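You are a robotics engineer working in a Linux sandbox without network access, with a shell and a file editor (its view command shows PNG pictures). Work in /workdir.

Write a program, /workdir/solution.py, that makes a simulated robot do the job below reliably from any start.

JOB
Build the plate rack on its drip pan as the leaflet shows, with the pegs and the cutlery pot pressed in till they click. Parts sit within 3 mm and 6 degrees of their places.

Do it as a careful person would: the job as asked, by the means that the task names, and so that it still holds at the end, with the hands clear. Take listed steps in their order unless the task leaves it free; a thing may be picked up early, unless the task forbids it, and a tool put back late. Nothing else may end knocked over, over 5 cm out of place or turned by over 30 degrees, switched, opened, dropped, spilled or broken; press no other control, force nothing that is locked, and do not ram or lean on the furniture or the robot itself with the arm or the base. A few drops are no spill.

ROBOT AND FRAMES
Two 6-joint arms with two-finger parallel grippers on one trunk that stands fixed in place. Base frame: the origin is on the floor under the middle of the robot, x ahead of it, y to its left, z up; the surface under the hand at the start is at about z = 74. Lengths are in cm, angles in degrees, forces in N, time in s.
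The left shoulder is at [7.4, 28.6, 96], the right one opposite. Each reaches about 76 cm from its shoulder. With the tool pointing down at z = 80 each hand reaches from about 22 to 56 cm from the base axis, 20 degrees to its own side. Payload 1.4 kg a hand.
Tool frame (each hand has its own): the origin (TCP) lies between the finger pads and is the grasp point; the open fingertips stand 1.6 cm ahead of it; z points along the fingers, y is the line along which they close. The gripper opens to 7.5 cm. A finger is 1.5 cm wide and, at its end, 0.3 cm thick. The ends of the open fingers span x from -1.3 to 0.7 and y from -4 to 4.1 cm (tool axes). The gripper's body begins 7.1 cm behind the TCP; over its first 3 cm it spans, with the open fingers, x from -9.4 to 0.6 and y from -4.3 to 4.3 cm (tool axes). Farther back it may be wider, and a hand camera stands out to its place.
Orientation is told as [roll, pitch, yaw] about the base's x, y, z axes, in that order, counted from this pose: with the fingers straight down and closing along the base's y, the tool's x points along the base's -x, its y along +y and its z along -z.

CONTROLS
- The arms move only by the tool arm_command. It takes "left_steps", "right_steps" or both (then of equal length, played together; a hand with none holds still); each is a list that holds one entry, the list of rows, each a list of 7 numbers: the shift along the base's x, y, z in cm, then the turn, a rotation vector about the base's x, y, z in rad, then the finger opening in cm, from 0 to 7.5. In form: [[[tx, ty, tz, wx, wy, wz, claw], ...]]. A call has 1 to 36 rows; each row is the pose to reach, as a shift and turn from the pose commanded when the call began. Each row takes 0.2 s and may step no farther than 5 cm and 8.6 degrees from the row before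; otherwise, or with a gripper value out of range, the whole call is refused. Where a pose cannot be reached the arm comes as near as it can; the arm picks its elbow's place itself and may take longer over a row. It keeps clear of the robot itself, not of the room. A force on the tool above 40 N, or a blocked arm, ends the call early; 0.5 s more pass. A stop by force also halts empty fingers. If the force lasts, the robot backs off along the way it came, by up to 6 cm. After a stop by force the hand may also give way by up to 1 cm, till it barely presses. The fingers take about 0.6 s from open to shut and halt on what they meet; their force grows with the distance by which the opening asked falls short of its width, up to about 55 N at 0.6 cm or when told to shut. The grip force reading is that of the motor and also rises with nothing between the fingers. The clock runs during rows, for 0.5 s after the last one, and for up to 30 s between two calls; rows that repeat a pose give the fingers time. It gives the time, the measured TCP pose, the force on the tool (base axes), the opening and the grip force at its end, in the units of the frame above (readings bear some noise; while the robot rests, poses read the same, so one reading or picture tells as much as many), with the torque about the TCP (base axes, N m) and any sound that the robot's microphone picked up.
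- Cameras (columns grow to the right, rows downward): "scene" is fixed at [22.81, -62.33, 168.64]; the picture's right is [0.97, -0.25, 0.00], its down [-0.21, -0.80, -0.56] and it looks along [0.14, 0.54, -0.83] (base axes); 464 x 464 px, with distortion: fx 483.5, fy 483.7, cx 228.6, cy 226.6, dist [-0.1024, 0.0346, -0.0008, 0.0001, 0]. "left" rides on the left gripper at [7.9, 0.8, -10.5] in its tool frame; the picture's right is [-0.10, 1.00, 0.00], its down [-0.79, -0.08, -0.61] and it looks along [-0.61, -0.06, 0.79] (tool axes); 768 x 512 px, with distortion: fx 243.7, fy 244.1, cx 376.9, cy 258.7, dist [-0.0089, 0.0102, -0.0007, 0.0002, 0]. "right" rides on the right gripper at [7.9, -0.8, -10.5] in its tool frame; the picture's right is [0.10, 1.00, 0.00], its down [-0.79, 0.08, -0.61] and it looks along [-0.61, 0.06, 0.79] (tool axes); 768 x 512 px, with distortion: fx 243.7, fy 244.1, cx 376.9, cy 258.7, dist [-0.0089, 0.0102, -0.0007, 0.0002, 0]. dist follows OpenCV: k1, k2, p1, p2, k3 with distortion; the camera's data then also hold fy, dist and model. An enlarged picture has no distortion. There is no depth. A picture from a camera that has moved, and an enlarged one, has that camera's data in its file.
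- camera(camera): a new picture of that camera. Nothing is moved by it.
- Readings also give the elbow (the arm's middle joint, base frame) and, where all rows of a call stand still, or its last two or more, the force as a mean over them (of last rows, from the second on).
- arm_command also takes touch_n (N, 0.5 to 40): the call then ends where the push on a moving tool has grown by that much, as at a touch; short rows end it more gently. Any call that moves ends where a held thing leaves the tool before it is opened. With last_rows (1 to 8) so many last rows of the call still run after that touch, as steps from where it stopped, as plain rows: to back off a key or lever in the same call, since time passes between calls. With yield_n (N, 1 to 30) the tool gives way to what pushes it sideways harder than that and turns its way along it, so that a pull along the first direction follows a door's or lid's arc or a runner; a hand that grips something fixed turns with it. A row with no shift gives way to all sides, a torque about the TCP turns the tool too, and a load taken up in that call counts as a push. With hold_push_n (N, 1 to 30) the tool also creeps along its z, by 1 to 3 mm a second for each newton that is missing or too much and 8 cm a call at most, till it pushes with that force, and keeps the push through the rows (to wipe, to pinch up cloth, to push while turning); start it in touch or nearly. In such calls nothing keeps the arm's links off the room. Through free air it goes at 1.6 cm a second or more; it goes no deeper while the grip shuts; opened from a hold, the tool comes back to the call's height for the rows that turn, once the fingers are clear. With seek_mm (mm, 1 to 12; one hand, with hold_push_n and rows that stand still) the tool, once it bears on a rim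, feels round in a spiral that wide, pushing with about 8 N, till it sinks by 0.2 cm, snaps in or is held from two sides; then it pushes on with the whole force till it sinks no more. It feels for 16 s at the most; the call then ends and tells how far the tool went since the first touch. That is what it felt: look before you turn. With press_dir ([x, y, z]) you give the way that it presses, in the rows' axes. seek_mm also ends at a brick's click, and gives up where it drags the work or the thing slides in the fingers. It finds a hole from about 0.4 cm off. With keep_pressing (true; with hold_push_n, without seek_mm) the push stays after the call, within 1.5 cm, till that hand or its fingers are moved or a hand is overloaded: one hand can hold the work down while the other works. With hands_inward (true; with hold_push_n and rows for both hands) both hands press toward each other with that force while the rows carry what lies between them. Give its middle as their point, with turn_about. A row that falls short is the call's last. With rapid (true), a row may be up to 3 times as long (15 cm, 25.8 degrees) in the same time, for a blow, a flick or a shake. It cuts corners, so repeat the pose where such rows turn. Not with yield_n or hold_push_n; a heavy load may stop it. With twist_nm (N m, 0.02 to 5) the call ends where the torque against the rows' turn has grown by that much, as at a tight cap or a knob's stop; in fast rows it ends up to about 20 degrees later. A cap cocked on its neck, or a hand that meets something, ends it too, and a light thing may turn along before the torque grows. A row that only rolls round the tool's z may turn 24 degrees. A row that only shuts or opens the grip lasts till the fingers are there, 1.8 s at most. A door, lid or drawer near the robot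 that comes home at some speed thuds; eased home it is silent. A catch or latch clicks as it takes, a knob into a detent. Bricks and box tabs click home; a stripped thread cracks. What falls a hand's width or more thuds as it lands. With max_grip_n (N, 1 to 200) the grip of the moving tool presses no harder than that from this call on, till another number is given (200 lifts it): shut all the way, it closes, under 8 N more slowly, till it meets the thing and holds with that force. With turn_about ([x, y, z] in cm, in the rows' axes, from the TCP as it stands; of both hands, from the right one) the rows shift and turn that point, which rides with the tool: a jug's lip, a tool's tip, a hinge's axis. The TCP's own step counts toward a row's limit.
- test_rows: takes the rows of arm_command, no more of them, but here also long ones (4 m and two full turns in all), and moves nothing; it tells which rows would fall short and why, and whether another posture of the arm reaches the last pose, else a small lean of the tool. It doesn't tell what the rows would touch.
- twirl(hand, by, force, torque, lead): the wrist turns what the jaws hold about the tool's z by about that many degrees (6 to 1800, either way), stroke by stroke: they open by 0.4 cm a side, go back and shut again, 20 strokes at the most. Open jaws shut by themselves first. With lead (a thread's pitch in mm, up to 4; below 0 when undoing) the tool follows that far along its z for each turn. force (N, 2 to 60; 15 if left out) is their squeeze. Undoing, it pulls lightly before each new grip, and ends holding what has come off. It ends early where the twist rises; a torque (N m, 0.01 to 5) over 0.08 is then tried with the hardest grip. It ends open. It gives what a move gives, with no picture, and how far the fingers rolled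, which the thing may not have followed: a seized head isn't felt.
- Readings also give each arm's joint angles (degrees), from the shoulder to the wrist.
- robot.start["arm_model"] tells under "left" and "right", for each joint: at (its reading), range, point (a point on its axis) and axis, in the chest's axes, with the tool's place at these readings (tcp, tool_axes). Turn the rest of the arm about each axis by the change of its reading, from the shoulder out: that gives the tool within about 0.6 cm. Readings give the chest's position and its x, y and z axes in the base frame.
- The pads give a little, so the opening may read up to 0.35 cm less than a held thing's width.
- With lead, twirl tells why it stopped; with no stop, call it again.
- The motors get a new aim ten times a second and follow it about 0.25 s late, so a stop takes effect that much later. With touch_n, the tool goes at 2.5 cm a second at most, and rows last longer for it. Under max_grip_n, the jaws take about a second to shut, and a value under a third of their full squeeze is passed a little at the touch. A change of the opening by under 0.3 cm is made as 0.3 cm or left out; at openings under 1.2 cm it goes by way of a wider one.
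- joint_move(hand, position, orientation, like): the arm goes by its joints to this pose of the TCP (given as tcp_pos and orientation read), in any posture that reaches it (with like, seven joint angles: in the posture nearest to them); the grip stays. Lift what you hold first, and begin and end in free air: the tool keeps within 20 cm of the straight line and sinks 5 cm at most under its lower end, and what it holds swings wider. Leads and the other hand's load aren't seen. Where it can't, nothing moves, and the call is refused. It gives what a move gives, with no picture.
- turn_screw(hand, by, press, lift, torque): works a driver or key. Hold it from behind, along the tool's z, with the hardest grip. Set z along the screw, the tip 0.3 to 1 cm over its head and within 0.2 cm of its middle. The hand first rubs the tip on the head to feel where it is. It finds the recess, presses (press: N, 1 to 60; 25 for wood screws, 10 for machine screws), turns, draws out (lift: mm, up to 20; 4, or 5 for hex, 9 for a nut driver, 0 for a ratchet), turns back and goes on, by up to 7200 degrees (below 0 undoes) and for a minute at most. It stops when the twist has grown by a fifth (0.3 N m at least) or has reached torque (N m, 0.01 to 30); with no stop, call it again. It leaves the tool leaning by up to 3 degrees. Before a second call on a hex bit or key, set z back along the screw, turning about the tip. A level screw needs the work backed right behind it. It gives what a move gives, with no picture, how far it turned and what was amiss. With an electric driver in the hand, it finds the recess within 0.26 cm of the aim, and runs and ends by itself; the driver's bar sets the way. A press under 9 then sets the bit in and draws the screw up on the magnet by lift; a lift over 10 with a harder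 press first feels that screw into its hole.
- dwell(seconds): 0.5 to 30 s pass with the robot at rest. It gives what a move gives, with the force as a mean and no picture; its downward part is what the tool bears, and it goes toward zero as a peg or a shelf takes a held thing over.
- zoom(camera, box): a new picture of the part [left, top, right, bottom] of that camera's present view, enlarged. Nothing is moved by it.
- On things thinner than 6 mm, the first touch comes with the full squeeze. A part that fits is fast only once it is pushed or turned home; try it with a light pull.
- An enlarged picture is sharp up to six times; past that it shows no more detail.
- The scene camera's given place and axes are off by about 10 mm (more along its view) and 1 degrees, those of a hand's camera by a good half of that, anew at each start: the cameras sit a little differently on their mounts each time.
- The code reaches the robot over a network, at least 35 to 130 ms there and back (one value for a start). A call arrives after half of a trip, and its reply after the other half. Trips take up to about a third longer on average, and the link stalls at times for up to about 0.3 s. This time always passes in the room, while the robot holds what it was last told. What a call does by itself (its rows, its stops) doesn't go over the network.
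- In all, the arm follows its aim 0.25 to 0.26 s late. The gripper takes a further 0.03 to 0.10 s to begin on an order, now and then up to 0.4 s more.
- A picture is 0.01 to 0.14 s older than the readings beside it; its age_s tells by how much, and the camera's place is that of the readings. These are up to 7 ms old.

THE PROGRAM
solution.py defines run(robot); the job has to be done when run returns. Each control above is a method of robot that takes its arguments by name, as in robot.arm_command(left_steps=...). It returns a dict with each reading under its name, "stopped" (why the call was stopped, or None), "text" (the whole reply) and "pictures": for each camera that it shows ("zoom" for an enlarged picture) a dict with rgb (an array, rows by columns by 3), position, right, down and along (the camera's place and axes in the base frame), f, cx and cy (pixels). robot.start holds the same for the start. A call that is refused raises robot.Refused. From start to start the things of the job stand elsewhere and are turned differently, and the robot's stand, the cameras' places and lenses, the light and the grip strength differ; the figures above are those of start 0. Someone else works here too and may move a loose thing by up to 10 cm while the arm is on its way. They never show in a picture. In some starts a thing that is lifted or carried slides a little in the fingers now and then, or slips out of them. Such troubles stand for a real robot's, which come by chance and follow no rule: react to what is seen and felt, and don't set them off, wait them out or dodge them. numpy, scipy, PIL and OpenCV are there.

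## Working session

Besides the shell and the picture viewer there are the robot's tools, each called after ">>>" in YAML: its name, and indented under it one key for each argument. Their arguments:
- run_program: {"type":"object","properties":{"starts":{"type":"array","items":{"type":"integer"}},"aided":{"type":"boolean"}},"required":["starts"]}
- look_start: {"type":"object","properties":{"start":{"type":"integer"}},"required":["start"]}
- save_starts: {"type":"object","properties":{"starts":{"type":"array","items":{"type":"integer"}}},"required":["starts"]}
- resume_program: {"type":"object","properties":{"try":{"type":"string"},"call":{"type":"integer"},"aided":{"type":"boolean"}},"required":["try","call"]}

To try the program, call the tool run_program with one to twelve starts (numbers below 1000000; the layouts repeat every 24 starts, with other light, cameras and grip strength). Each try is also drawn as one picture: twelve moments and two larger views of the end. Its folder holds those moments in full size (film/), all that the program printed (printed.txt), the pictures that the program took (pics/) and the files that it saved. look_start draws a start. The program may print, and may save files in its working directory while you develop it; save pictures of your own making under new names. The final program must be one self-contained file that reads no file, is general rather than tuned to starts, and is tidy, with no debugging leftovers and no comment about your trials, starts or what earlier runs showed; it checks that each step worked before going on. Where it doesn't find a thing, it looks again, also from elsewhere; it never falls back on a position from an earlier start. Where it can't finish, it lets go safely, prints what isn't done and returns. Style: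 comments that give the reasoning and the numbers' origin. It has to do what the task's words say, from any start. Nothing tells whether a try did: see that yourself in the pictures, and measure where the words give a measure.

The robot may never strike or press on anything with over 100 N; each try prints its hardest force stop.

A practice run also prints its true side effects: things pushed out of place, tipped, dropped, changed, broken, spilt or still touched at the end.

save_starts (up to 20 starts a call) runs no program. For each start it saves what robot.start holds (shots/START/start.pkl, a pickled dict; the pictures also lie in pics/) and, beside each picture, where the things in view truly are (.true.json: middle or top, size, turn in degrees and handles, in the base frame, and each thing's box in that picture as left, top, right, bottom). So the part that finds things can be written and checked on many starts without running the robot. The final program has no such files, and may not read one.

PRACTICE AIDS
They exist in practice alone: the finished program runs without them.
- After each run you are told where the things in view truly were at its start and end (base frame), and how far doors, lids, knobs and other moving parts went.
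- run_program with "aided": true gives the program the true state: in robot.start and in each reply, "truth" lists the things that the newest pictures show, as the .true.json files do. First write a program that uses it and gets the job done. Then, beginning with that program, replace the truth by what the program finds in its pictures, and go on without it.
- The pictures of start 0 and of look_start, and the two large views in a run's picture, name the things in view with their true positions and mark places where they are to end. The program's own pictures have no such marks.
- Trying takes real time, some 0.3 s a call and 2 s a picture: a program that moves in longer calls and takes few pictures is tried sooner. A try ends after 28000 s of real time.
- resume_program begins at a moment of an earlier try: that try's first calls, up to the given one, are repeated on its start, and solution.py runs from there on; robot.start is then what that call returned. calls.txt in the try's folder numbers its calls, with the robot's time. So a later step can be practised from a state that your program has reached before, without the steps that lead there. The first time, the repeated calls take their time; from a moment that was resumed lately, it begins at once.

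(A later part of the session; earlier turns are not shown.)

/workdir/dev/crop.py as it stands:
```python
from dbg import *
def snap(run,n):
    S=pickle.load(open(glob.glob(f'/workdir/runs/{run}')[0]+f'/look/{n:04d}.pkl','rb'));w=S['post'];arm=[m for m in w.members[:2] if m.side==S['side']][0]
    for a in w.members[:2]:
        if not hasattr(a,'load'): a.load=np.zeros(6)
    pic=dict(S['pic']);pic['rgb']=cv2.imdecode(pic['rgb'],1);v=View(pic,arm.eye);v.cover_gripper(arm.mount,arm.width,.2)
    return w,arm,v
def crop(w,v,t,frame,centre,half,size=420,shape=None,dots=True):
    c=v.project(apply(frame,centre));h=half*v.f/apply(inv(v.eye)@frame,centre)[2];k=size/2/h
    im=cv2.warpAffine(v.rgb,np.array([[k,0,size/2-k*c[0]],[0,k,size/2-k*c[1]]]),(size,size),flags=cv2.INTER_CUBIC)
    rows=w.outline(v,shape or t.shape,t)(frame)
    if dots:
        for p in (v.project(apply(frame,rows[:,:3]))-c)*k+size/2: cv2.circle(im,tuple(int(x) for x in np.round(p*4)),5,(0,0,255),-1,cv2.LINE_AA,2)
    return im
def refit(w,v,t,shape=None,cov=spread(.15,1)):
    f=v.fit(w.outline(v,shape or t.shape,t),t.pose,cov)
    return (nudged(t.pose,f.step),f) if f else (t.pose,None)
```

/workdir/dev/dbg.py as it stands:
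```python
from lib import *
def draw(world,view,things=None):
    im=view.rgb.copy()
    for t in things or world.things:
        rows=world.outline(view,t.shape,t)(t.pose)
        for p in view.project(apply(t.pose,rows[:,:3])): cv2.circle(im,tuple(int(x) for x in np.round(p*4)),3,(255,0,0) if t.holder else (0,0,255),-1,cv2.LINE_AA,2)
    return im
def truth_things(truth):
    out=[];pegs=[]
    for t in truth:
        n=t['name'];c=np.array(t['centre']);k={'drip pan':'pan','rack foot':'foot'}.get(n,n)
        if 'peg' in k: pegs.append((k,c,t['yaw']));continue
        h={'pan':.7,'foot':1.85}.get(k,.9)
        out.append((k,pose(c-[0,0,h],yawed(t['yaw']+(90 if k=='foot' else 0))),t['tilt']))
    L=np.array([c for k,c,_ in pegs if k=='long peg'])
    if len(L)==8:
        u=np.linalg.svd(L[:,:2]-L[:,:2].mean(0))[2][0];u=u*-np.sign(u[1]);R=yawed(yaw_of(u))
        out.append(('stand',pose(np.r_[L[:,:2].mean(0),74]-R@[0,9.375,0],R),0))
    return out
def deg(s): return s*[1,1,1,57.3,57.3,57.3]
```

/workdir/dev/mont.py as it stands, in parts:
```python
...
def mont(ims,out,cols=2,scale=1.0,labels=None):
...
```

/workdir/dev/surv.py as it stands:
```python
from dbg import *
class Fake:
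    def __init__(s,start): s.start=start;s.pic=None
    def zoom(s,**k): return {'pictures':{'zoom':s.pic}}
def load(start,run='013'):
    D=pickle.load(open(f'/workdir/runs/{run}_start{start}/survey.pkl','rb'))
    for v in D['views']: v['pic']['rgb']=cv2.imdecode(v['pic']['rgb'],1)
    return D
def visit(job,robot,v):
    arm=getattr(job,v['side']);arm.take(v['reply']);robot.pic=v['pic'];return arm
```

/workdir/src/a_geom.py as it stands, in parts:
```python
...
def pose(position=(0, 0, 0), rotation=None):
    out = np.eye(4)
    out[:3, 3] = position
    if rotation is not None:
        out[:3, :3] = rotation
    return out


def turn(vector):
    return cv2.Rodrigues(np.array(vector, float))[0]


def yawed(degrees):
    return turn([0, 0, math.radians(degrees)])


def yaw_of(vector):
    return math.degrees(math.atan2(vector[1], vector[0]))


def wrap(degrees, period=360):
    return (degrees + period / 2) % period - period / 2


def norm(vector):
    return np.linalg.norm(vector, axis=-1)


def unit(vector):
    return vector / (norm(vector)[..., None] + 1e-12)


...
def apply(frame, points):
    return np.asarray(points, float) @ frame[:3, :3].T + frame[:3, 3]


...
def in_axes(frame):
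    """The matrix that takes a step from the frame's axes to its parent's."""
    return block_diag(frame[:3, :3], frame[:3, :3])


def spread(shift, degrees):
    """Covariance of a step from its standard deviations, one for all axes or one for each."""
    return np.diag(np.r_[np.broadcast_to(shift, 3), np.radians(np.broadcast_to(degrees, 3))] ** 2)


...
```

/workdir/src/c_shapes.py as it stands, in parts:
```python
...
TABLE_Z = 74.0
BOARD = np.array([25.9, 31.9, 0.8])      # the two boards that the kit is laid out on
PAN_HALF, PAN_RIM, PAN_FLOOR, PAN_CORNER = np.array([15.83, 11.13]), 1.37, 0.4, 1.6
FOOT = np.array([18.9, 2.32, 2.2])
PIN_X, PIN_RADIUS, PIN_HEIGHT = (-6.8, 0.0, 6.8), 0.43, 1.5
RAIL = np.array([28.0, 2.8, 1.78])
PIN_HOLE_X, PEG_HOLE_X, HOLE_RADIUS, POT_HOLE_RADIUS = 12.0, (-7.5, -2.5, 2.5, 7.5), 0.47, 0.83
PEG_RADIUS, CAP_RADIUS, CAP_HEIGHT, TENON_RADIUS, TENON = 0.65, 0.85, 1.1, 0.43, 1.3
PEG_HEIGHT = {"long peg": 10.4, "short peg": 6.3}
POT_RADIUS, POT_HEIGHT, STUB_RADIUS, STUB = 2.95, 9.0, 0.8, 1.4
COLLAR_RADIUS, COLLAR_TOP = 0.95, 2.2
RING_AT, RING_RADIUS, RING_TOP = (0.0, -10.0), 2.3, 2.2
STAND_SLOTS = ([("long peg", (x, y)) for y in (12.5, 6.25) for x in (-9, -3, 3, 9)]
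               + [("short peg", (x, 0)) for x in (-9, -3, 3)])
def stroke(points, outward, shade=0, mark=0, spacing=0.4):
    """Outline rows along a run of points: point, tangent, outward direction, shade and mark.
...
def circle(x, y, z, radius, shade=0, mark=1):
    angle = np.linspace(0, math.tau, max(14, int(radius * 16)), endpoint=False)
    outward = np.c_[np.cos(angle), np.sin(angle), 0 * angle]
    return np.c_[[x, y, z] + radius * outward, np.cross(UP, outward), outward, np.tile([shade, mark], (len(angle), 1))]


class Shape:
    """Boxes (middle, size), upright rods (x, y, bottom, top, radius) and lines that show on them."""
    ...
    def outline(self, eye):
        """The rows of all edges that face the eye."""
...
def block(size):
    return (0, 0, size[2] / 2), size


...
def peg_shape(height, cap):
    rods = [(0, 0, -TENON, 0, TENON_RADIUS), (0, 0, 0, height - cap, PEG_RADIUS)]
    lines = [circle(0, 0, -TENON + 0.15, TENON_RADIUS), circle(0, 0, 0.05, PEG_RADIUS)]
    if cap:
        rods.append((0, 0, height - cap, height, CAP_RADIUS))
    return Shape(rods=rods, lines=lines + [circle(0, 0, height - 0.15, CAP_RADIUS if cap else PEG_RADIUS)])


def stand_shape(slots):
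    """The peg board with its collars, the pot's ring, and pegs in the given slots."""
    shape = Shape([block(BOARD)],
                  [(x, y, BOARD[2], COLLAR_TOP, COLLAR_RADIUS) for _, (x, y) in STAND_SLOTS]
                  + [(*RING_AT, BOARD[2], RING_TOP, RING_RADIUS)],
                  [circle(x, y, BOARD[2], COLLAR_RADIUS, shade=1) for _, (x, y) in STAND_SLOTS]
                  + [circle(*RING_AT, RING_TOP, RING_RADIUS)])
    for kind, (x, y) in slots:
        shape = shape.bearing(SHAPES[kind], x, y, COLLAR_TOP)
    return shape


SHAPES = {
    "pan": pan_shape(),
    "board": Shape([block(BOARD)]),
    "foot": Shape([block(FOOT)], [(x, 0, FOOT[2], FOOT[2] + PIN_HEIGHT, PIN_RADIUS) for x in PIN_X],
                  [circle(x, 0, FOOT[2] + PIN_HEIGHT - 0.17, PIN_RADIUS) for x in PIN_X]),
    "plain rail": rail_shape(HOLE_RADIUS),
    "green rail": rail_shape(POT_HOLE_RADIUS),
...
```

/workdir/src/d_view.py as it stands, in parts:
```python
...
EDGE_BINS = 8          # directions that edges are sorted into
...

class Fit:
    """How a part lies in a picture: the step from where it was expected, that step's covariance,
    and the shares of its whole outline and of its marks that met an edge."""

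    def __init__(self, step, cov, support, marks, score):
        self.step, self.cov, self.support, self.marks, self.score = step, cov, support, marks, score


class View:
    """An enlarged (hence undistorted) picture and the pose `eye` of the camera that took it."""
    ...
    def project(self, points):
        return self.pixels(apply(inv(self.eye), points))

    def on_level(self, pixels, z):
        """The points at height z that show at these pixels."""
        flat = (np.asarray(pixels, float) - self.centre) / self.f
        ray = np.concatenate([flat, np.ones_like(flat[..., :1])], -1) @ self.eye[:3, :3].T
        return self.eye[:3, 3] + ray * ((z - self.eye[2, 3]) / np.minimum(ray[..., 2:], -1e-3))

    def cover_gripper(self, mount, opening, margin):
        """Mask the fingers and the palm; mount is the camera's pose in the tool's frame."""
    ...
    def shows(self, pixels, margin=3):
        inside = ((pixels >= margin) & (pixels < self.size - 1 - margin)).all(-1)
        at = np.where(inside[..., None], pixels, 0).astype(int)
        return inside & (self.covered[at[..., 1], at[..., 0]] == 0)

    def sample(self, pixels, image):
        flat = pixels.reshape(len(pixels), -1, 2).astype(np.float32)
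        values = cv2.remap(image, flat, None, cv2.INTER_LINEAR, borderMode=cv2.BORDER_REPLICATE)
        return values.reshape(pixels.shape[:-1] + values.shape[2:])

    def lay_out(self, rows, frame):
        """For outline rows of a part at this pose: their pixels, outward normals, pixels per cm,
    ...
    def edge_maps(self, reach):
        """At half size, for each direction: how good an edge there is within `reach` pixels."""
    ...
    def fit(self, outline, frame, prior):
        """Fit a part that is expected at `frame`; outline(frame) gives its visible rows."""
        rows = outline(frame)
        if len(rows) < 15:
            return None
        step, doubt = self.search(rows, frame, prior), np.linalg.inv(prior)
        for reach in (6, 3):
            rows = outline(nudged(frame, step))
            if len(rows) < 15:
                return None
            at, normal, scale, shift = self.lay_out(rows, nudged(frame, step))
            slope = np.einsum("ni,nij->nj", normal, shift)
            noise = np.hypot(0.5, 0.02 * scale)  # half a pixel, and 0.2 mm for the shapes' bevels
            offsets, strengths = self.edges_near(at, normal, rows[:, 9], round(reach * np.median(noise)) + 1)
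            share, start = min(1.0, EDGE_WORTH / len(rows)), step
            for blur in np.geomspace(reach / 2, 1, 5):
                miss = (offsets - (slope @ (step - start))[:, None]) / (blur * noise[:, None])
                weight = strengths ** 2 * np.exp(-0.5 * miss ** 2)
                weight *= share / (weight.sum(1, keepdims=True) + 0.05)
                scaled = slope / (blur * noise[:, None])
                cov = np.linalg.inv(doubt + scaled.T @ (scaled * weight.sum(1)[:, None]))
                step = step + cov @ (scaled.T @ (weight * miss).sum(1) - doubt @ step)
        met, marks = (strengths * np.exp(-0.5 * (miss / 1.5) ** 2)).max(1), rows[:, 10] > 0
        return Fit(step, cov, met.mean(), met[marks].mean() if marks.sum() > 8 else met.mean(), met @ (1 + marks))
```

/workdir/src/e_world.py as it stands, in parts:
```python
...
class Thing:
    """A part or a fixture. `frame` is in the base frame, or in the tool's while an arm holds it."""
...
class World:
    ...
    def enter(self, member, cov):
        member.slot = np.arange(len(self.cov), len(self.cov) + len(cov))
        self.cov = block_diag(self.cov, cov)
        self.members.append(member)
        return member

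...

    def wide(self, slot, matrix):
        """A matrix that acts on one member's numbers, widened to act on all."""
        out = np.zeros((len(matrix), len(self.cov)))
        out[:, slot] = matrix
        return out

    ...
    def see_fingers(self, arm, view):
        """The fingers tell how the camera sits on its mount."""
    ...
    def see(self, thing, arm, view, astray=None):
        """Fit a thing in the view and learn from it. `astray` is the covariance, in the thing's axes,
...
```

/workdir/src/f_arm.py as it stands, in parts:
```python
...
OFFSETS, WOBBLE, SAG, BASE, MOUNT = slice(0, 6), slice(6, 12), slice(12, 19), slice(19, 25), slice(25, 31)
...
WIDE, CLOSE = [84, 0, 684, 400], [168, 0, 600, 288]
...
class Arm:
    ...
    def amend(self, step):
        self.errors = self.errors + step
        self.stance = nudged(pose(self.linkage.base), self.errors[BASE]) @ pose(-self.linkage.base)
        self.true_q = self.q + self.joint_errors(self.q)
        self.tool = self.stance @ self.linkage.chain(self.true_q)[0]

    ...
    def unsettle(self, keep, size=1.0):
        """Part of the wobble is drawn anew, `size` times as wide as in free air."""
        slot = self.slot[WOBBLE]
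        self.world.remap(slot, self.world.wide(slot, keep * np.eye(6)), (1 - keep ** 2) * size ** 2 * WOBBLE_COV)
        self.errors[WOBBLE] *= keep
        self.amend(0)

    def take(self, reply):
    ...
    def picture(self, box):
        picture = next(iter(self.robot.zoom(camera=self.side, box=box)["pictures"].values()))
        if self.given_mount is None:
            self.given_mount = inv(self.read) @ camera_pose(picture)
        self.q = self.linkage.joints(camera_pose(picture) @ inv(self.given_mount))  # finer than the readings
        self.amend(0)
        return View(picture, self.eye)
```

View /workdir/tmp/a.png

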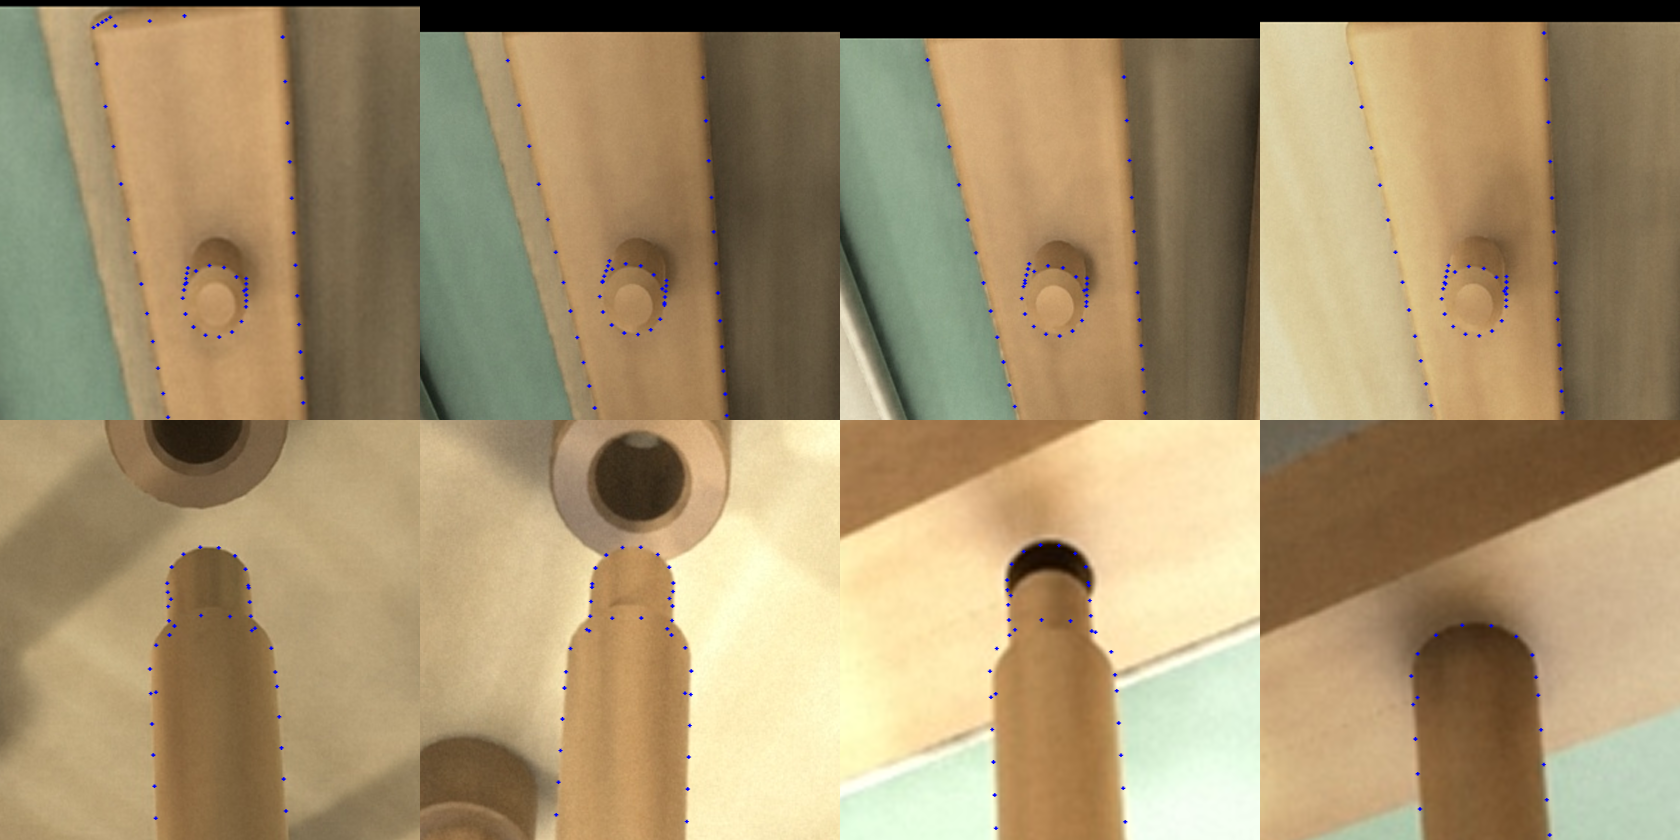

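```bash
cd /workdir && cat > dev/scan.py <<'E'
from crop import *
def collect(kind,pred,runs=('010_start1','012_start1'),shape=None,limit=40):
    out=[]
    for r in runs:
        for f in sorted(glob.glob(f'/workdir/runs/{r}/look/*.pkl')):
            n=int(f[-8:-4])
            if r=='010_start1' and n>313: continue
            w,arm,v=snap(r,n)
            for t in w.things:
                if t.kind==kind and pred(t,arm,r,n):
                    if kind!='stand': t.shape=SHAPES[kind]
                    T,ft=refit(w,v,t,shape,spread(.2,.7) if 'peg' not in kind else spread(.03,.3))
                    if ft and ft.support>.5: out.append((w,v,t,T))
    return out[::len(out)//limit+1]
def scan(items,centres,rs,zs,part,title):
    R=np.zeros((len(zs),len(rs)));N=R*0+1e-9
    for w,v,t,T in items:
        eye=apply(inv(T),v.eye[:3,3])
        for c in centres:
            if norm(eye-[*c,0])>28: continue
            to=unit(eye[:2]-c)
            for i,z in enumerate(zs):
                rows=np.vstack([circle(*c,z,r)[:, :] if False else np.c_[[*c,z]+r*O,np.cross(UP,O),O,np.zeros((len(O),2))] for r in rs for O in [np.array([yawed(a)@[*to,0] for a in part])]])
                at,nm,_,_=v.lay_out(rows,T);ok=v.shows(at).reshape(len(rs),-1)
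                g=norm(v.sample((at+nm)[:,None],v.lab)[:,0]-v.sample((at-nm)[:,None],v.lab)[:,0])/2
                g=(g/(g+2*v.faint)).reshape(len(rs),-1);R[i]+=(g*ok).sum(1);N[i]+=ok.sum(1)
    R/=N;pk=(R==ndimage.maximum_filter(R,5));I=np.argwhere(pk);I=I[np.argsort(-R[pk])][:4]
    print(title,len(items),[(round(rs[j],2),round(zs[i],2),round(R[i,j],2)) for i,j in I])
NEAR=np.linspace(-85,85,12);ALL=np.linspace(0,345,24)
E
cat > tmp/s1.py <<'E'
import sys;sys.path.insert(0,'/workdir/dev')
from scan import *
np.set_printoptions(legacy='1.25')
it=collect('foot',lambda t,a,r,n:r[:3]=='010' and n<135,shape=Shape([block(FOOT)]))
C=[(x,0) for x in PIN_X]
scan(it,C,np.arange(.15,.55,.02),np.arange(1.8,4.2,.05),NEAR,'pin near')
scan(it,C,np.arange(.15,.55,.02),np.arange(1.8,4.2,.05),ALL,'pin all')
it=collect('stand',lambda t,a,r,n:True,shape=Shape([block(BOARD)],lines=[circle(x,y,.8,.95,1) for _,(x,y) in STAND_SLOTS]))
C=[c for _,c in STAND_SLOTS]
scan(it,C,np.arange(.7,1.1,.02),np.arange(.5,2.6,.05),NEAR,'collar near')
scan(it,[C[4]],np.arange(.3,1.1,.02),np.arange(1.6,2.6,.05),ALL,'collar empty')
it=collect('plain rail',lambda t,a,r,n:r[:3]=='010')
scan(it,[(x,0) for x in PEG_HOLE_X],np.arange(.3,.6,.01),np.arange(1.5,2.1,.03),ALL,'hole')
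it=collect('green rail',lambda t,a,r,n:r[:3]=='010')
scan(it,[(7.5,0)],np.arange(.6,1.0,.01),np.arange(1.5,2.1,.03),ALL,'pot hole')
it=collect('long peg',lambda t,a,r,n:t.holder and n in(273,274,276,13,15,71,73))
scan(it,[(0,0)],np.arange(.3,.8,.01),np.arange(-1.6,.6,.03),NEAR,'peg')
E
time python tmp/s1.py
```

```text
pin near 26 [(0.23, 3.65, 0.47), (0.39, 2.2, 0.44), (0.41, 3.55, 0.44), (0.41, 2.8, 0.37)]
pin all 26 [(0.39, 3.55, 0.47), (0.25, 3.7, 0.45), (0.43, 2.35, 0.39), (0.15, 2.6, 0.28)]
collar near 30 [(0.7, 0.5, 0.0), (0.72, 0.5, 0.0), (0.74, 0.5, 0.0), (0.76, 0.5, 0.0)]
collar empty 30 [(0.3, 1.6, 0.0), (0.32, 1.6, 0.0), (0.34, 1.6, 0.0), (0.36, 1.6, 0.0)]
hole 33 [(0.48, 1.77, 0.86)]
pot hole 21 [(0.8, 1.77, 0.86)]
peg 7 [(0.43, -1.15, 0.7), (0.64, -0.1, 0.56), (0.67, 0.53, 0.41), (0.67, 0.38, 0.41)]
real	1m44.094s
user	1m52.301s
sys	0m2.003s
```

```bash
cd /workdir && cat > tmp/s1.py <<'E'
import sys;sys.path.insert(0,'/workdir/dev')
from scan import *
np.set_printoptions(legacy='1.25')
sh=Shape([block(BOARD)],lines=[circle(x,y,.8,.95,1)[:] for _,(x,y) in STAND_SLOTS])
it=[]
for r,n in [('012_start1',n) for n in (2,7,13,62,65,71)]+[('010_start1',n) for n in(264,267,273,343,346,350,411,414,418)]:
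    w,arm,v=snap(r,n);t=[t for t in w.things if t.kind=='stand'][0];T,f=refit(w,v,t);it.append((w,v,t,T))
C=[c for _,c in STAND_SLOTS]
scan(it,C,np.arange(.76,1.1,.02),np.arange(.5,2.6,.05),NEAR,'collar near')
scan([it[i] for i in(2,3,4,5,8,9,10,11,12,13,14)],[C[4]],np.arange(.3,1.1,.02),np.arange(1.6,2.6,.05),ALL,'collar empty')
ims=[crop(w,v,t,T,c,h) for (w,v,t,T),c,h in((it[5],(*C[4],2),2.5),(it[5],(*C[9],7.5),3),(it[3],(*C[9],7.5),3),(it[3],(*C[6],11.5),3))]
mont(ims,'tmp/a.png',4,1)
E
time python tmp/s1.py
```

```text
collar near 15 [(0.98, 0.9, 0.62), (1.0, 2.15, 0.49), (0.76, 2.55, 0.37)]
collar empty 11 [(0.48, 2.15, 0.79), (0.98, 2.2, 0.61), (0.72, 1.85, 0.56), (1.04, 1.6, 0.45)]
real	0m34.052s
user	0m35.561s
sys	0m0.260s
```

View /workdir/tmp/a.png

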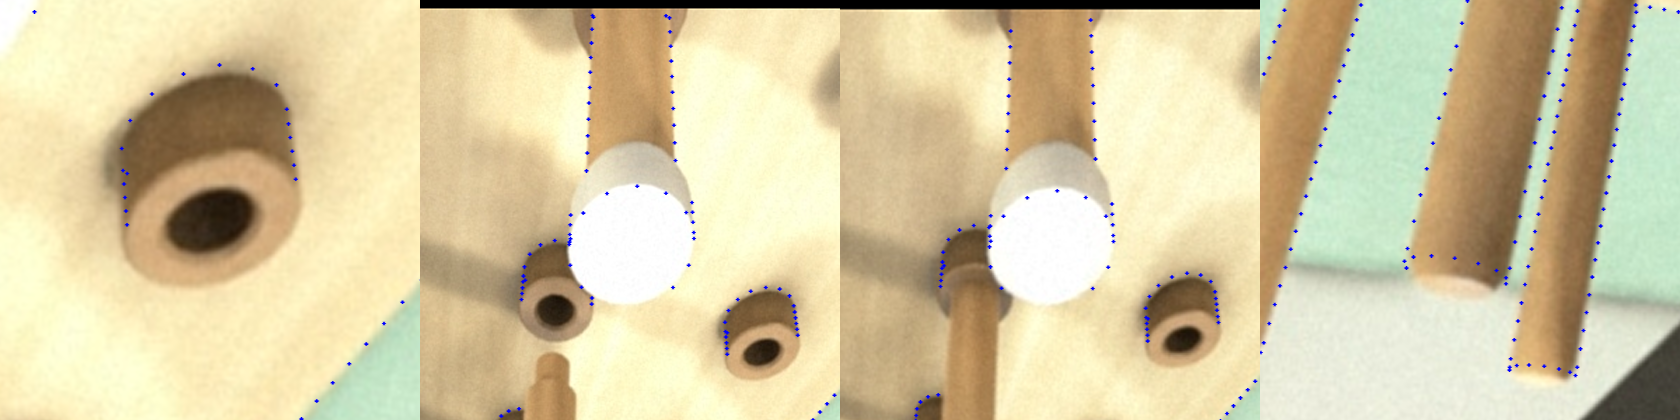

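```bash
cd /workdir && python - <<'E'
p='src/c_shapes.py';s=open(p).read()
s=s.replace("(-6.8, 0.0, 6.8), 0.43, 1.5","(-6.8, 0.0, 6.8), 0.4, 1.5")
s=s.replace("12.0, (-7.5, -2.5, 2.5, 7.5), 0.47, 0.83","12.0, (-7.5, -2.5, 2.5, 7.5), 0.48, 0.8")
s=s.replace("0.65, 0.85, 1.1, 0.43, 1.3","0.65, 0.83, 1.1, 0.4, 1.2").replace('{"long peg": 10.4, "short peg": 6.3}','{"long peg": 10.5, "short peg": 6.4}')
s=s.replace("COLLAR_RADIUS, COLLAR_TOP = 0.95, 2.2","COLLAR_RADIUS, COLLAR_TOP = 0.99, 2.12")
s=s.replace("2.95, 9.0, 0.8, 1.4","2.95, 9.0, 0.73, 1.4")
s=s.replace("""    lines = [circle(0, 0, -TENON + 0.15, TENON_RADIUS), circle(0, 0, 0.05, PEG_RADIUS)]
    if cap:
        rods.append((0, 0, height - cap, height, CAP_RADIUS))
    return Shape(rods=rods, lines=lines + [circle(0, 0, height - 0.15, CAP_RADIUS if cap else PEG_RADIUS)])
""","""    lines = [circle(0, 0, -TENON + CHAMFER, TENON_RADIUS), circle(0, 0, 0, PEG_RADIUS)]
    if cap:
        rods.append((0, 0, height - cap, height, CAP_RADIUS))
        lines.append(circle(0, 0, height - cap, CAP_RADIUS))
    return Shape(rods=rods, lines=lines + [circle(0, 0, height, CAP_RADIUS if cap else PEG_RADIUS)])
""")
s=s.replace("""PEG_HEIGHT = {""","""CHAMFER = 0.15                           # on the ends of pins and tenons
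PEG_HEIGHT = {""")
s=s.replace("""                  [circle(x, y, BOARD[2], COLLAR_RADIUS, shade=1) for _, (x, y) in STAND_SLOTS]
""","""                  [circle(x, y, z, radius, shade) for _, (x, y) in STAND_SLOTS for z, radius, shade in (
                      (BOARD[2], COLLAR_RADIUS, 1), (COLLAR_TOP, COLLAR_RADIUS, 0), (COLLAR_TOP, HOLE_RADIUS, 1))]
""")
s=s.replace("""    "foot": Shape([block(FOOT)], [(x, 0, FOOT[2], FOOT[2] + PIN_HEIGHT, PIN_RADIUS) for x in PIN_X],
                  [circle(x, 0, FOOT[2] + PIN_HEIGHT - 0.17, PIN_RADIUS) for x in PIN_X]),
""","""    "foot": Shape([block(FOOT)], [(x, 0, FOOT[2], FOOT[2] + PIN_HEIGHT - CHAMFER, PIN_RADIUS) for x in PIN_X],
                  [circle(x, 0, FOOT[2] + z, PIN_RADIUS) for x in PIN_X for z in (0, PIN_HEIGHT - CHAMFER)]),
""")
open(p,'w').write(s)

p='src/d_view.py';s=open(p).read()
s=s.replace('''class Fit:
    """How a part lies in a picture: the step from where it was expected, that step's covariance,
    and the shares of its whole outline and of its marks that met an edge."""

    def __init__(self, step, cov, support, marks, score):
        self.step, self.cov, self.support, self.marks, self.score = step, cov, support, marks, score
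''','''class Fit:
    """How a part lies in a picture: the step from where it was expected, that step's covariance,
    how well each outline point met an edge (0 to 1), and which of the points are marks."""

    def __init__(self, step, cov, met, marked):
        self.step, self.cov, self.met, self.marked = step, cov, met, marked
        self.support, self.score = met.mean(), met @ (1 + marked)
        self.marks = met[marked].mean() if marked.sum() > 8 else self.support
''')
s=s.replace('''        met, marks = (strengths * np.exp(-0.5 * (miss / 1.5) ** 2)).max(1), rows[:, 10] > 0
        return Fit(step, cov, met.mean(), met[marks].mean() if marks.sum() > 8 else met.mean(), met @ (1 + marks))
''','''        return Fit(step, cov, (strengths * np.exp(-0.5 * (miss / 1.5) ** 2)).max(1), rows[:, 10] > 0)
''')
open(p,'w').write(s)
E
cat > src/i_find.py <<'E'


# ---------------------------------------------------------------------------------------------
# Finding a thing whose place is unknown
# ---------------------------------------------------------------------------------------------

LYING = turn([0, math.pi / 2, 0])  # a round part on its side, with its z along x
TABLE_LOW, TABLE_HIGH = np.array([8, -70]), np.array([82, 86])  # all that the arms can get at
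PLAN_LEVEL, PLAN_SCALE = TABLE_Z + 1.8, 8  # plans are drawn for the height of a rail, at 8 pixels a cm
ON_SOMETHING = TABLE_Z + 0.4  # midway between the table and a board


class Look:
    """What a kind of thing is sought by: its resting pose, the outline that shows from above at
    one height, the turn after which it looks alike, and how unsure that pose is (its own axes)."""

    def __init__(self, rest, rows, period, cov):
        self.rest, self.rows, self.period, self.cov = rest, rows, period, cov


def top_rows(kind, z):
    rows = SHAPES[kind].outline(np.array([0, 0, 1000.0]))
    return rows[(abs(rows[:, 2] - z) < 0.01) & (abs(rows[:, 5]) < 0.1)]


def lying_look(kind, radius, length):
    rows = [stroke([(0, side * radius, 0), (0, side * radius, length)], (0, side, 0)) for side in (-1, 1)]
    rows += [stroke([(0, -radius, z), (0, radius, z)], (0, 0, z - 1)) for z in (0, length)]
    return Look(pose((-length / 2, 0, ON_SOMETHING + radius), LYING), np.vstack(rows), 360, spread(0.7, (5, 3, 0.1)))


LOOKS = {
    "pan": Look(pose(TABLE_Z * UP), top_rows("pan", PAN_RIM), 180, spread((0.6, 0.6, 0.02), (0.02, 0.02, 2))),
    "stand": Look(pose(TABLE_Z * UP), top_rows("board", BOARD[2]), 360, spread((0.6, 0.6, 0.02), (0.02, 0.02, 2))),
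    "board": Look(pose(TABLE_Z * UP), top_rows("board", BOARD[2]), 180, spread((0.6, 0.6, 0.02), (0.02, 0.02, 2))),
    "foot": Look(pose(ON_SOMETHING * UP), top_rows("foot", FOOT[2]), 180, spread(0.5, (10, 2, 2))),
    "plain rail": Look(pose(ON_SOMETHING * UP), top_rows("plain rail", RAIL[2]), 180, spread(0.5, (6, 2, 2))),
    "green rail": Look(pose(ON_SOMETHING * UP), top_rows("plain rail", RAIL[2]), 360, spread(0.5, (6, 2, 2))),
    "pot": lying_look("pot", POT_RADIUS, POT_HEIGHT),
    **{kind: lying_look(kind, PEG_RADIUS, height) for kind, height in PEG_HEIGHT.items()},
}


def plan_of(view, things):
    """The view as from a camera in the same place that looks straight down, so that a flat outline
    looks alike wherever it lies. The known things are masked, except the flat ones that others lie on."""
    foot = view.eye[:2, 3]
    low, high = np.maximum(TABLE_LOW, foot - 48), np.minimum(TABLE_HIGH, foot + 48)
    x, y = np.meshgrid(np.arange(low[0], high[0], 1 / PLAN_SCALE), np.arange(high[1], low[1], -1 / PLAN_SCALE))
    pixels = view.project(np.dstack([x, y, 0 * x + PLAN_LEVEL]))
    plan = View({"rgb": view.sample(pixels, view.rgb), "f": PLAN_SCALE * (view.eye[2, 3] - PLAN_LEVEL),
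                 "cx": PLAN_SCALE * (foot[0] - low[0]), "cy": PLAN_SCALE * (high[1] - foot[1])},
                pose(view.eye[:3, 3], np.diag([1, -1, -1])))
    plan.faint, plan.covered = view.faint, np.uint8(~view.shows(pixels))
    corners = np.array(list(itertools.product((-1, 1), repeat=3)))
    for thing in things:
        for middle, half in zip(thing.shape.middles, thing.shape.halves):
            points = apply(thing.pose, middle + corners * (half + 0.15))
            if half[2] > 0.5 and points[:, 2].max() < view.eye[2, 3] - 3:
                cv2.fillConvexPoly(plan.covered, cv2.convexHull(plan.project(points).astype(np.int32)), 1)
    return plan


def sightings(kind, plan, count):
    """The `count` poses at which the kind's outline meets the most edges in the plan."""
    look, pad = LOOKS[kind], 100
    maps = np.where(plan.covered[::2, ::2][:plan.size[1] // 2, :plan.size[0] // 2], 0.25,
                    plan.edge_maps(4)[:, :plan.size[1] // 2, :plan.size[0] // 2])
    height, width = maps.shape[1:]
    maps = np.pad(maps, ((0, 0), (pad, pad), (pad, pad)), constant_values=0.25).astype(np.float32)
    rows = look.rows[::len(look.rows) // 110 + 1]
    yaws = np.arange(0, 180, 3.0)
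    scores = np.zeros((len(yaws), (height + 1) // 2, (width + 1) // 2), np.float32)
    for score, yaw in zip(scores, yaws):
        at, normal, _, _ = plan.lay_out(rows, pose((*plan.eye[:2, 3], 0), yawed(yaw)) @ look.rest)
        bins = np.round(np.arctan2(normal[:, 1], normal[:, 0]) * EDGE_BINS / math.pi).astype(int) % EDGE_BINS
        for layer, (x, y) in zip(bins, np.round((at - plan.centre) / 2).astype(int).clip(-pad, pad) + pad):
            score += maps[layer, y:y + height:2, x:x + width:2]
    peaks = np.argwhere(scores == ndimage.maximum_filter(scores, (7, 5, 5), mode="wrap"))
    level = apply(look.rest, rows[0, :3])[2]
    return [(scores[k, y, x] / len(rows), pose((*plan.on_level((4 * x + 0.5, 4 * y + 0.5), level)[:2], 0), yawed(yaws[k])))
            for k, y, x in peaks[np.argsort(-scores[tuple(peaks.T)])[:count]]]
E
cat > dev/t_find.py <<'E'
from surv import *
KEEP=[(35,27,100,12,0),(5,27,100,12,0),(-25,27,100,12,0),(-15,35,101,25,25),(15,35,101,25,-25),(40,35,101,25,20),(45,30,93,20,-30),(-40,35,101,25,0)]
def views_of(s,keep=KEEP):
    D=load(s);robot=Fake(D['start']);job=Job(robot);views=[]
    for v in D['views']:
        if v['st'] not in keep: continue
        arm=visit(job,robot,v);view=arm.picture(WIDE)
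        if sum(x.arm is arm for x in views)<2: job.world.see_fingers(arm,view)
        view.cover_gripper(arm.mount,arm.width,.2);view.arm,view.q,view.st=arm,arm.q,v['st'];view.eye=arm.eye;views.append(view)
    return D,job,views
if __name__=='__main__':
    for s in map(int,sys.argv[1:]):
        D,job,views=views_of(s);tr={k:T for k,T,_ in truth_things(D['truth'])};out=[]
        for v in views:
            t0=time.time();plan=plan_of(v,[]);t1=time.time();c=sightings('pan',plan,4);t2=time.time()
            hit=[i for i,(sc,T) in enumerate(c) if norm(T[:2,3]-tr['pan'][:2,3])<4 and abs(wrap(yaw_of(T[:,0])-yaw_of(tr['pan'][:,0]),180))<9]
            out.append(f'{v.arm.side[0]}{v.st[0]}:{hit[0] if hit else "-"}({c[hit[0] if hit else 0][0]:.2f})')
        print(s,' '.join(out),round(t1-t0,2),round(t2-t1,2))
E
python dev/t_find.py 0 3 5 7 10
```

```text
Traceback (most recent call last):
  File "/workdir/dev/t_find.py", line 15, in <module>
    t0=time.time();plan=plan_of(v,[]);t1=time.time();c=sightings('pan',plan,4);t2=time.time()
                                                       ~~~~~~~~~^^^^^^^^^^^^^^
  File "/workdir/src/i_find.py", line 68, in sightings
    plan.edge_maps(4)[:, :plan.size[1] // 2, :plan.size[0] // 2])
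    ~~~~~~~~~~~~~~^^^
  File "/workdir/src/d_view.py", line 98, in edge_maps
    self.maps[0] = contrast / (contrast + self.faint) * (self.covered[::2, ::2] == 0)
                   ~~~~~~~~~~~~~~~~~~~~~~~~~~~~~~~~~~~^~~~~~~~~~~~~~~~~~~~~~~~~~~~~~~
ValueError: operands could not be broadcast together with shapes (8,384,242) (384,243) 
```

```bash
cd /workdir && python - <<'E'
p='src/i_find.py';s=open(p).read()
s=s.replace("low, high = np.maximum(TABLE_LOW, foot - 48), np.minimum(TABLE_HIGH, foot + 48)","low, high = np.maximum(TABLE_LOW, foot.round() - 48), np.minimum(TABLE_HIGH, foot.round() + 48)")
s=s.replace("""    maps = np.where(plan.covered[::2, ::2][:plan.size[1] // 2, :plan.size[0] // 2], 0.25,
                    plan.edge_maps(4)[:, :plan.size[1] // 2, :plan.size[0] // 2])
""","""    maps = np.where(plan.covered[::2, ::2], 0.25, plan.edge_maps(4))
""").replace("(height + 1) // 2, (width + 1) // 2","height // 2, width // 2")
open(p,'w').write(s)
E
python dev/t_find.py 0 3 5 7 10
```

```text
0 l35:0(0.78) l5:0(0.62) l-25:-(0.51) l-40:-(0.51) l-15:-(0.48) l15:1(0.46) l40:0(0.58) l45:0(0.64) r35:0(0.78) r5:0(0.58) r-25:-(0.50) r-40:-(0.50) r-15:-(0.45) r15:-(0.52) r40:0(0.79) r45:0(0.62) 0.04 0.14
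3 l35:0(0.62) l5:0(0.61) l-25:-(0.53) l-40:-(0.52) l-15:0(0.50) l15:0(0.50) l40:0(0.55) l45:0(0.64) r35:0(0.51) r5:1(0.52) r-25:-(0.46) r-40:-(0.47) r-15:-(0.47) r15:-(0.48) r40:0(0.56) r45:1(0.49) 0.04 0.2
5 l35:0(0.78) l5:0(0.77) l-25:-(0.59) l-40:-(0.50) l-15:1(0.49) l15:3(0.49) l40:0(0.62) l45:0(0.77) r35:0(0.72) r5:1(0.62) r-25:-(0.50) r-40:-(0.49) r-15:-(0.47) r15:-(0.52) r40:0(0.75) r45:0(0.73) 0.04 0.14
7 l35:0(0.70) l5:0(0.73) l-25:-(0.70) l-40:-(0.60) l-15:1(0.55) l15:0(0.65) l40:0(0.65) l45:0(0.63) r35:0(0.53) r5:0(0.59) r-25:-(0.50) r-40:-(0.45) r-15:1(0.44) r15:0(0.52) r40:0(0.63) r45:0(0.54) 0.03 0.15
10 l35:0(0.74) l5:0(0.66) l-25:-(0.56) l-40:-(0.56) l-15:-(0.46) l15:1(0.49) l40:0(0.78) l45:0(0.72) r35:1(0.49) r5:0(0.72) r-25:3(0.50) r-40:-(0.43) r-15:0(0.56) r15:0(0.54) r40:3(0.46) r45:0(0.53) 0.03 0.14
```

```bash
cd /workdir && python - <<'E'
p='src/e_world.py';s=open(p).read()
s=s.replace('''    def wide(self, slot, matrix):''','''    def state(self):
        return self.cov.copy(), [(member, dict(vars(member))) for member in self.members]

    def revert(self, state):
        self.cov, self.members = state[0].copy(), [member for member, _ in state[1]]
        for member, values in state[1]:
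            vars(member).update(values)

    def wide(self, slot, matrix):''')
open(p,'w').write(s)
p='src/f_arm.py';s=open(p).read()
s=s.replace('''        self.errors[WOBBLE] *= keep
        self.amend(0)
''','''        step = np.zeros(len(self.errors))
        step[WOBBLE] = (keep - 1) * self.errors[WOBBLE]
        self.amend(step)
''')
s=s.replace('''        return View(picture, self.eye)
''','''        view = View(picture, self.eye)
        view.arm, view.q = self, self.q
        return view
''')
open(p,'w').write(s)
E
cat >> src/i_find.py <<'E'


def replay(views):
    """Each view in turn, while its arm is thought of as being where it took it."""
    for view in views:
        arm, now = view.arm, view.arm.q
        arm.q = view.q
        arm.unsettle(0)
        view.eye = arm.eye
        yield view
        arm.q = now
        arm.unsettle(0)


def rating(world, thing, views):
    """Fit the thing in all views, and tell how well its outline and its marks meet edges there."""
    fits = []
    for view in replay(views):
        if (fits or view is views[0]) and (world.see(thing, view.arm, view) or fits) and thing.last_fit:
            fits.append(thing.last_fit)
    if not fits:
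        return 0
    met, marked = np.concatenate([fit.met for fit in fits]), np.concatenate([fit.marked for fit in fits])
    marked = marked if marked.any() else ~marked
    return math.sqrt(met.sum() / (len(met) + 30) * met[marked].sum() / (marked.sum() + 10))


def candidates(world, kind, views):
    """Distinct poses for a thing of this kind, the likeliest first, each with the views in order."""
    seen = [(score, spot, view) for view in replay(views)
            for score, spot in sightings(kind, plan_of(view, world.things), 5)]
    taken = []
    for _, spot, view in sorted(seen, key=lambda sighting: -sighting[0]):
        if all(norm(spot[:2, 3] - other[:2, 3]) > 1.2 or abs(spot[:2, 0] @ other[:2, 1]) > 0.12 for other in taken):
            taken.append(spot)
            yield spot, [view] + [other for other in views if other is not view]


def find(world, kind, views, report=None):
    look, before, best = LOOKS[kind], world.state(), (0, None, None)
    for spot, order in itertools.islice(candidates(world, kind, views), 8):
        for flip in range(0, look.period, 180):
            frame = spot @ pose(rotation=yawed(flip)) @ look.rest
            thing = world.enter(Thing(kind, frame), in_axes(frame) @ look.cov @ in_axes(frame).T + spread((1, 1, 0), 0))
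            value = rating(world, thing, order)
            if report is not None:
                report.append((value, thing.frame))
            if value > best[0]:
                best = (value, thing, world.state())
            world.revert(before)
    world.revert(best[2] or before)
    return best[1]
E
cat > dev/t_find.py <<'E'
from surv import *
KEEP=[(35,27,100,12,0),(5,27,100,12,0),(-15,35,101,25,25),(15,35,101,25,-25),(40,35,101,25,20),(45,30,93,20,-30),(-40,35,101,25,0)]
def views_of(s,keep=KEEP):
    D=load(s);robot=Fake(D['start']);job=Job(robot);views=[]
    for v in D['views']:
        if v['st'] not in keep or (v['side']=='right' and v['st'][0]==-40): continue
        arm=visit(job,robot,v);view=arm.picture(WIDE)
        if sum(x.arm is arm for x in views)<2: job.world.see_fingers(arm,view)
        view.cover_gripper(arm.mount,arm.width,.2);view.st=v['st'];view.eye=arm.eye;views.append(view)
    return D,job,views
def match(k,T,tr):
    for kk,U,_ in tr:
        if kk==k and norm(T[:2,3]-U[:2,3])<2 and abs(wrap(yaw_of(T[:,0])-yaw_of(U[:,0]),360 if k in('green rail','stand') else 180))<5: return True
if __name__=='__main__':
    for s in map(int,sys.argv[1:]):
        D,job,views=views_of(s);tr=truth_things(D['truth']);w=job.world;t0=time.time();print('--',s)
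        for k in ('pan','stand','green rail','plain rail','plain rail','foot','foot','board','pot'):
            rep=[];t=find(w,k,views,rep)
            print(f'{k[:7]:7}',t.frame[:3,3].round(1),'' if match(k,t.frame,tr) else '??',' '.join(f'{v*100:.0f}{"T" if match(k,T,tr) else ""}' for v,T in rep),round(time.time()-t0))
        ims=[draw(w,v) for v in replay(views)];mont(ims,f'/workdir/tmp/f{s}.png',4,.6)
        for v in views: v.maps={}
        for a in job.arms: a.robot=None
        pickle.dump(w,open(f'/workdir/tmp/world{s}.pkl','wb'))
E
export OMP_NUM_THREADS=1 OPENBLAS_NUM_THREADS=1; (python dev/t_find.py 0 3 > tmp/o1 2>&1 & python dev/t_find.py 7 5 > tmp/o2 2>&1; wait; cat tmp/o1 tmp/o2)
```

```text
-- 0
pan     [33.2  5.2 74. ]  77T 76T 77T 65T 77T 74T 57 77T 4
stand   [ 35.8 -30.9  74. ]  0 0 0 0 0 60T 0 0 0 0 0 0 0 0 0 0 9
green r [37.7 51.5 74.5]  61 69 49 69 49 0 56 70T 56 59 0 0 0 0 0 0 15
plain r [35.9 32.9 74.8]  74T 70T 49 59 0 0 0 60T 18
plain r [36.  38.5 74.7]  72T 0 0 0 33 0 0 0 22
foot    [31.6 22.4 74.6]  64T 64T 64T 64T 64T 33 64T 0 25
foot    [31.8 27.5 74.5]  65T 0 31 0 0 0 0 0 30
board   [ 35.8 -30.9  74. ] ?? 76 62 55 0 79 37 32 43 34
pot     [67.8 -2.2 75.8] ?? 0 0 25 28 0 0 0 0 0 0 0 0 0 12 0 0 38
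-- 3
pan     [45.   2.7 74. ]  69T 70T 70T 69T 70T 0 67T 68T 4
stand   [ 45.1 -26.   74. ]  0 57T 0 0 0 0 0 0 0 0 0 57T 0 0 0 0 10
green r [57.3 58.  74.3]  55 63 61 65 77T 60 36 45 50 31 48 0 77T 53 51 59 15
plain r [44.5 38.1 74.9]  73T 71T 52 49 47 59 0 0 19
plain r [44.5 43.7 74.9]  76T 64 48 52 0 0 0 0 22
foot    [39.4 23.9 74.5]  37T 57T 0 0 40 41 56T 60T 27
foot    [40.6 32.9 74.6]  57T 0 40 0 0 0 0 0 30
board   [ 45.2 -25.9  74. ] ?? 72 68 38 0 61 41 52 0 34
pot     [ 47.5 -43.9  76.3] ?? 0 0 0 0 0 0 29 23 0 0 47 21 0 0 44 23 37
-- 7
pan     [51.5  4.2 74. ]  69T 68T 57 69T 54 69T 42 55T 5
Traceback (most recent call last):
  File "/workdir/dev/t_find.py", line 19, in <module>
    print(f'{k[:7]:7}',t.frame[:3,3].round(1),'' if match(k,t.frame,tr) else '??',' '.join(f'{v*100:.0f}{"T" if match(k,T,tr) else ""}' for v,T in rep),round(time.time()-t0))
                       ^^^^^^^
AttributeError: 'NoneType' object has no attribute 'frame'
```

```bash
cd /workdir && cat > tmp/s2.py <<'E'
import sys;sys.path.insert(0,'/workdir/dev')
from t_find import *
def dots(plan):
    L=cv2.GaussianBlur(plan.lab[...,0],(0,0),.7)
    xx,yy,xy=(cv2.Sobel(L,-1,*d,scale=.25) for d in((2,0),(0,2),(1,1)))
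    e=np.maximum(0,(xx+yy)/2-np.hypot((xx-yy)/2,xy))*(plan.covered==0)
    return cv2.GaussianBlur(e/(e+plan.faint),(0,0),1.5*PLAN_SCALE)
ims=[]
for s in (0,7):
    D,job,views=views_of(s)
    for v in [v for v in views if v.arm.side=='right'][1:5]:
        p=plan_of(v,[]);d=dots(p);print(s,v.st,round(v.faint,2),d.max())
        ims.append(np.hstack([p.rgb[:,:430],np.dstack([np.uint8(np.clip(d[:,:430]*1500,0,255))]*3)]))
mont(ims,'tmp/a.png',4,.5)
E
python tmp/s2.py
```

```text
0 (5, 27, 100, 12, 0) 1.07 0.111497514
0 (-15, 35, 101, 25, 25) 1.07 0.12725031
0 (15, 35, 101, 25, -25) 1.0 0.12378982
0 (40, 35, 101, 25, 20) 1.07 0.06645896
7 (5, 27, 100, 12, 0) 1.8 0.09053189
7 (-15, 35, 101, 25, 25) 1.75 0.101708636
7 (15, 35, 101, 25, -25) 1.74 0.11049546
7 (40, 35, 101, 25, 20) 1.88 0.029612849
```

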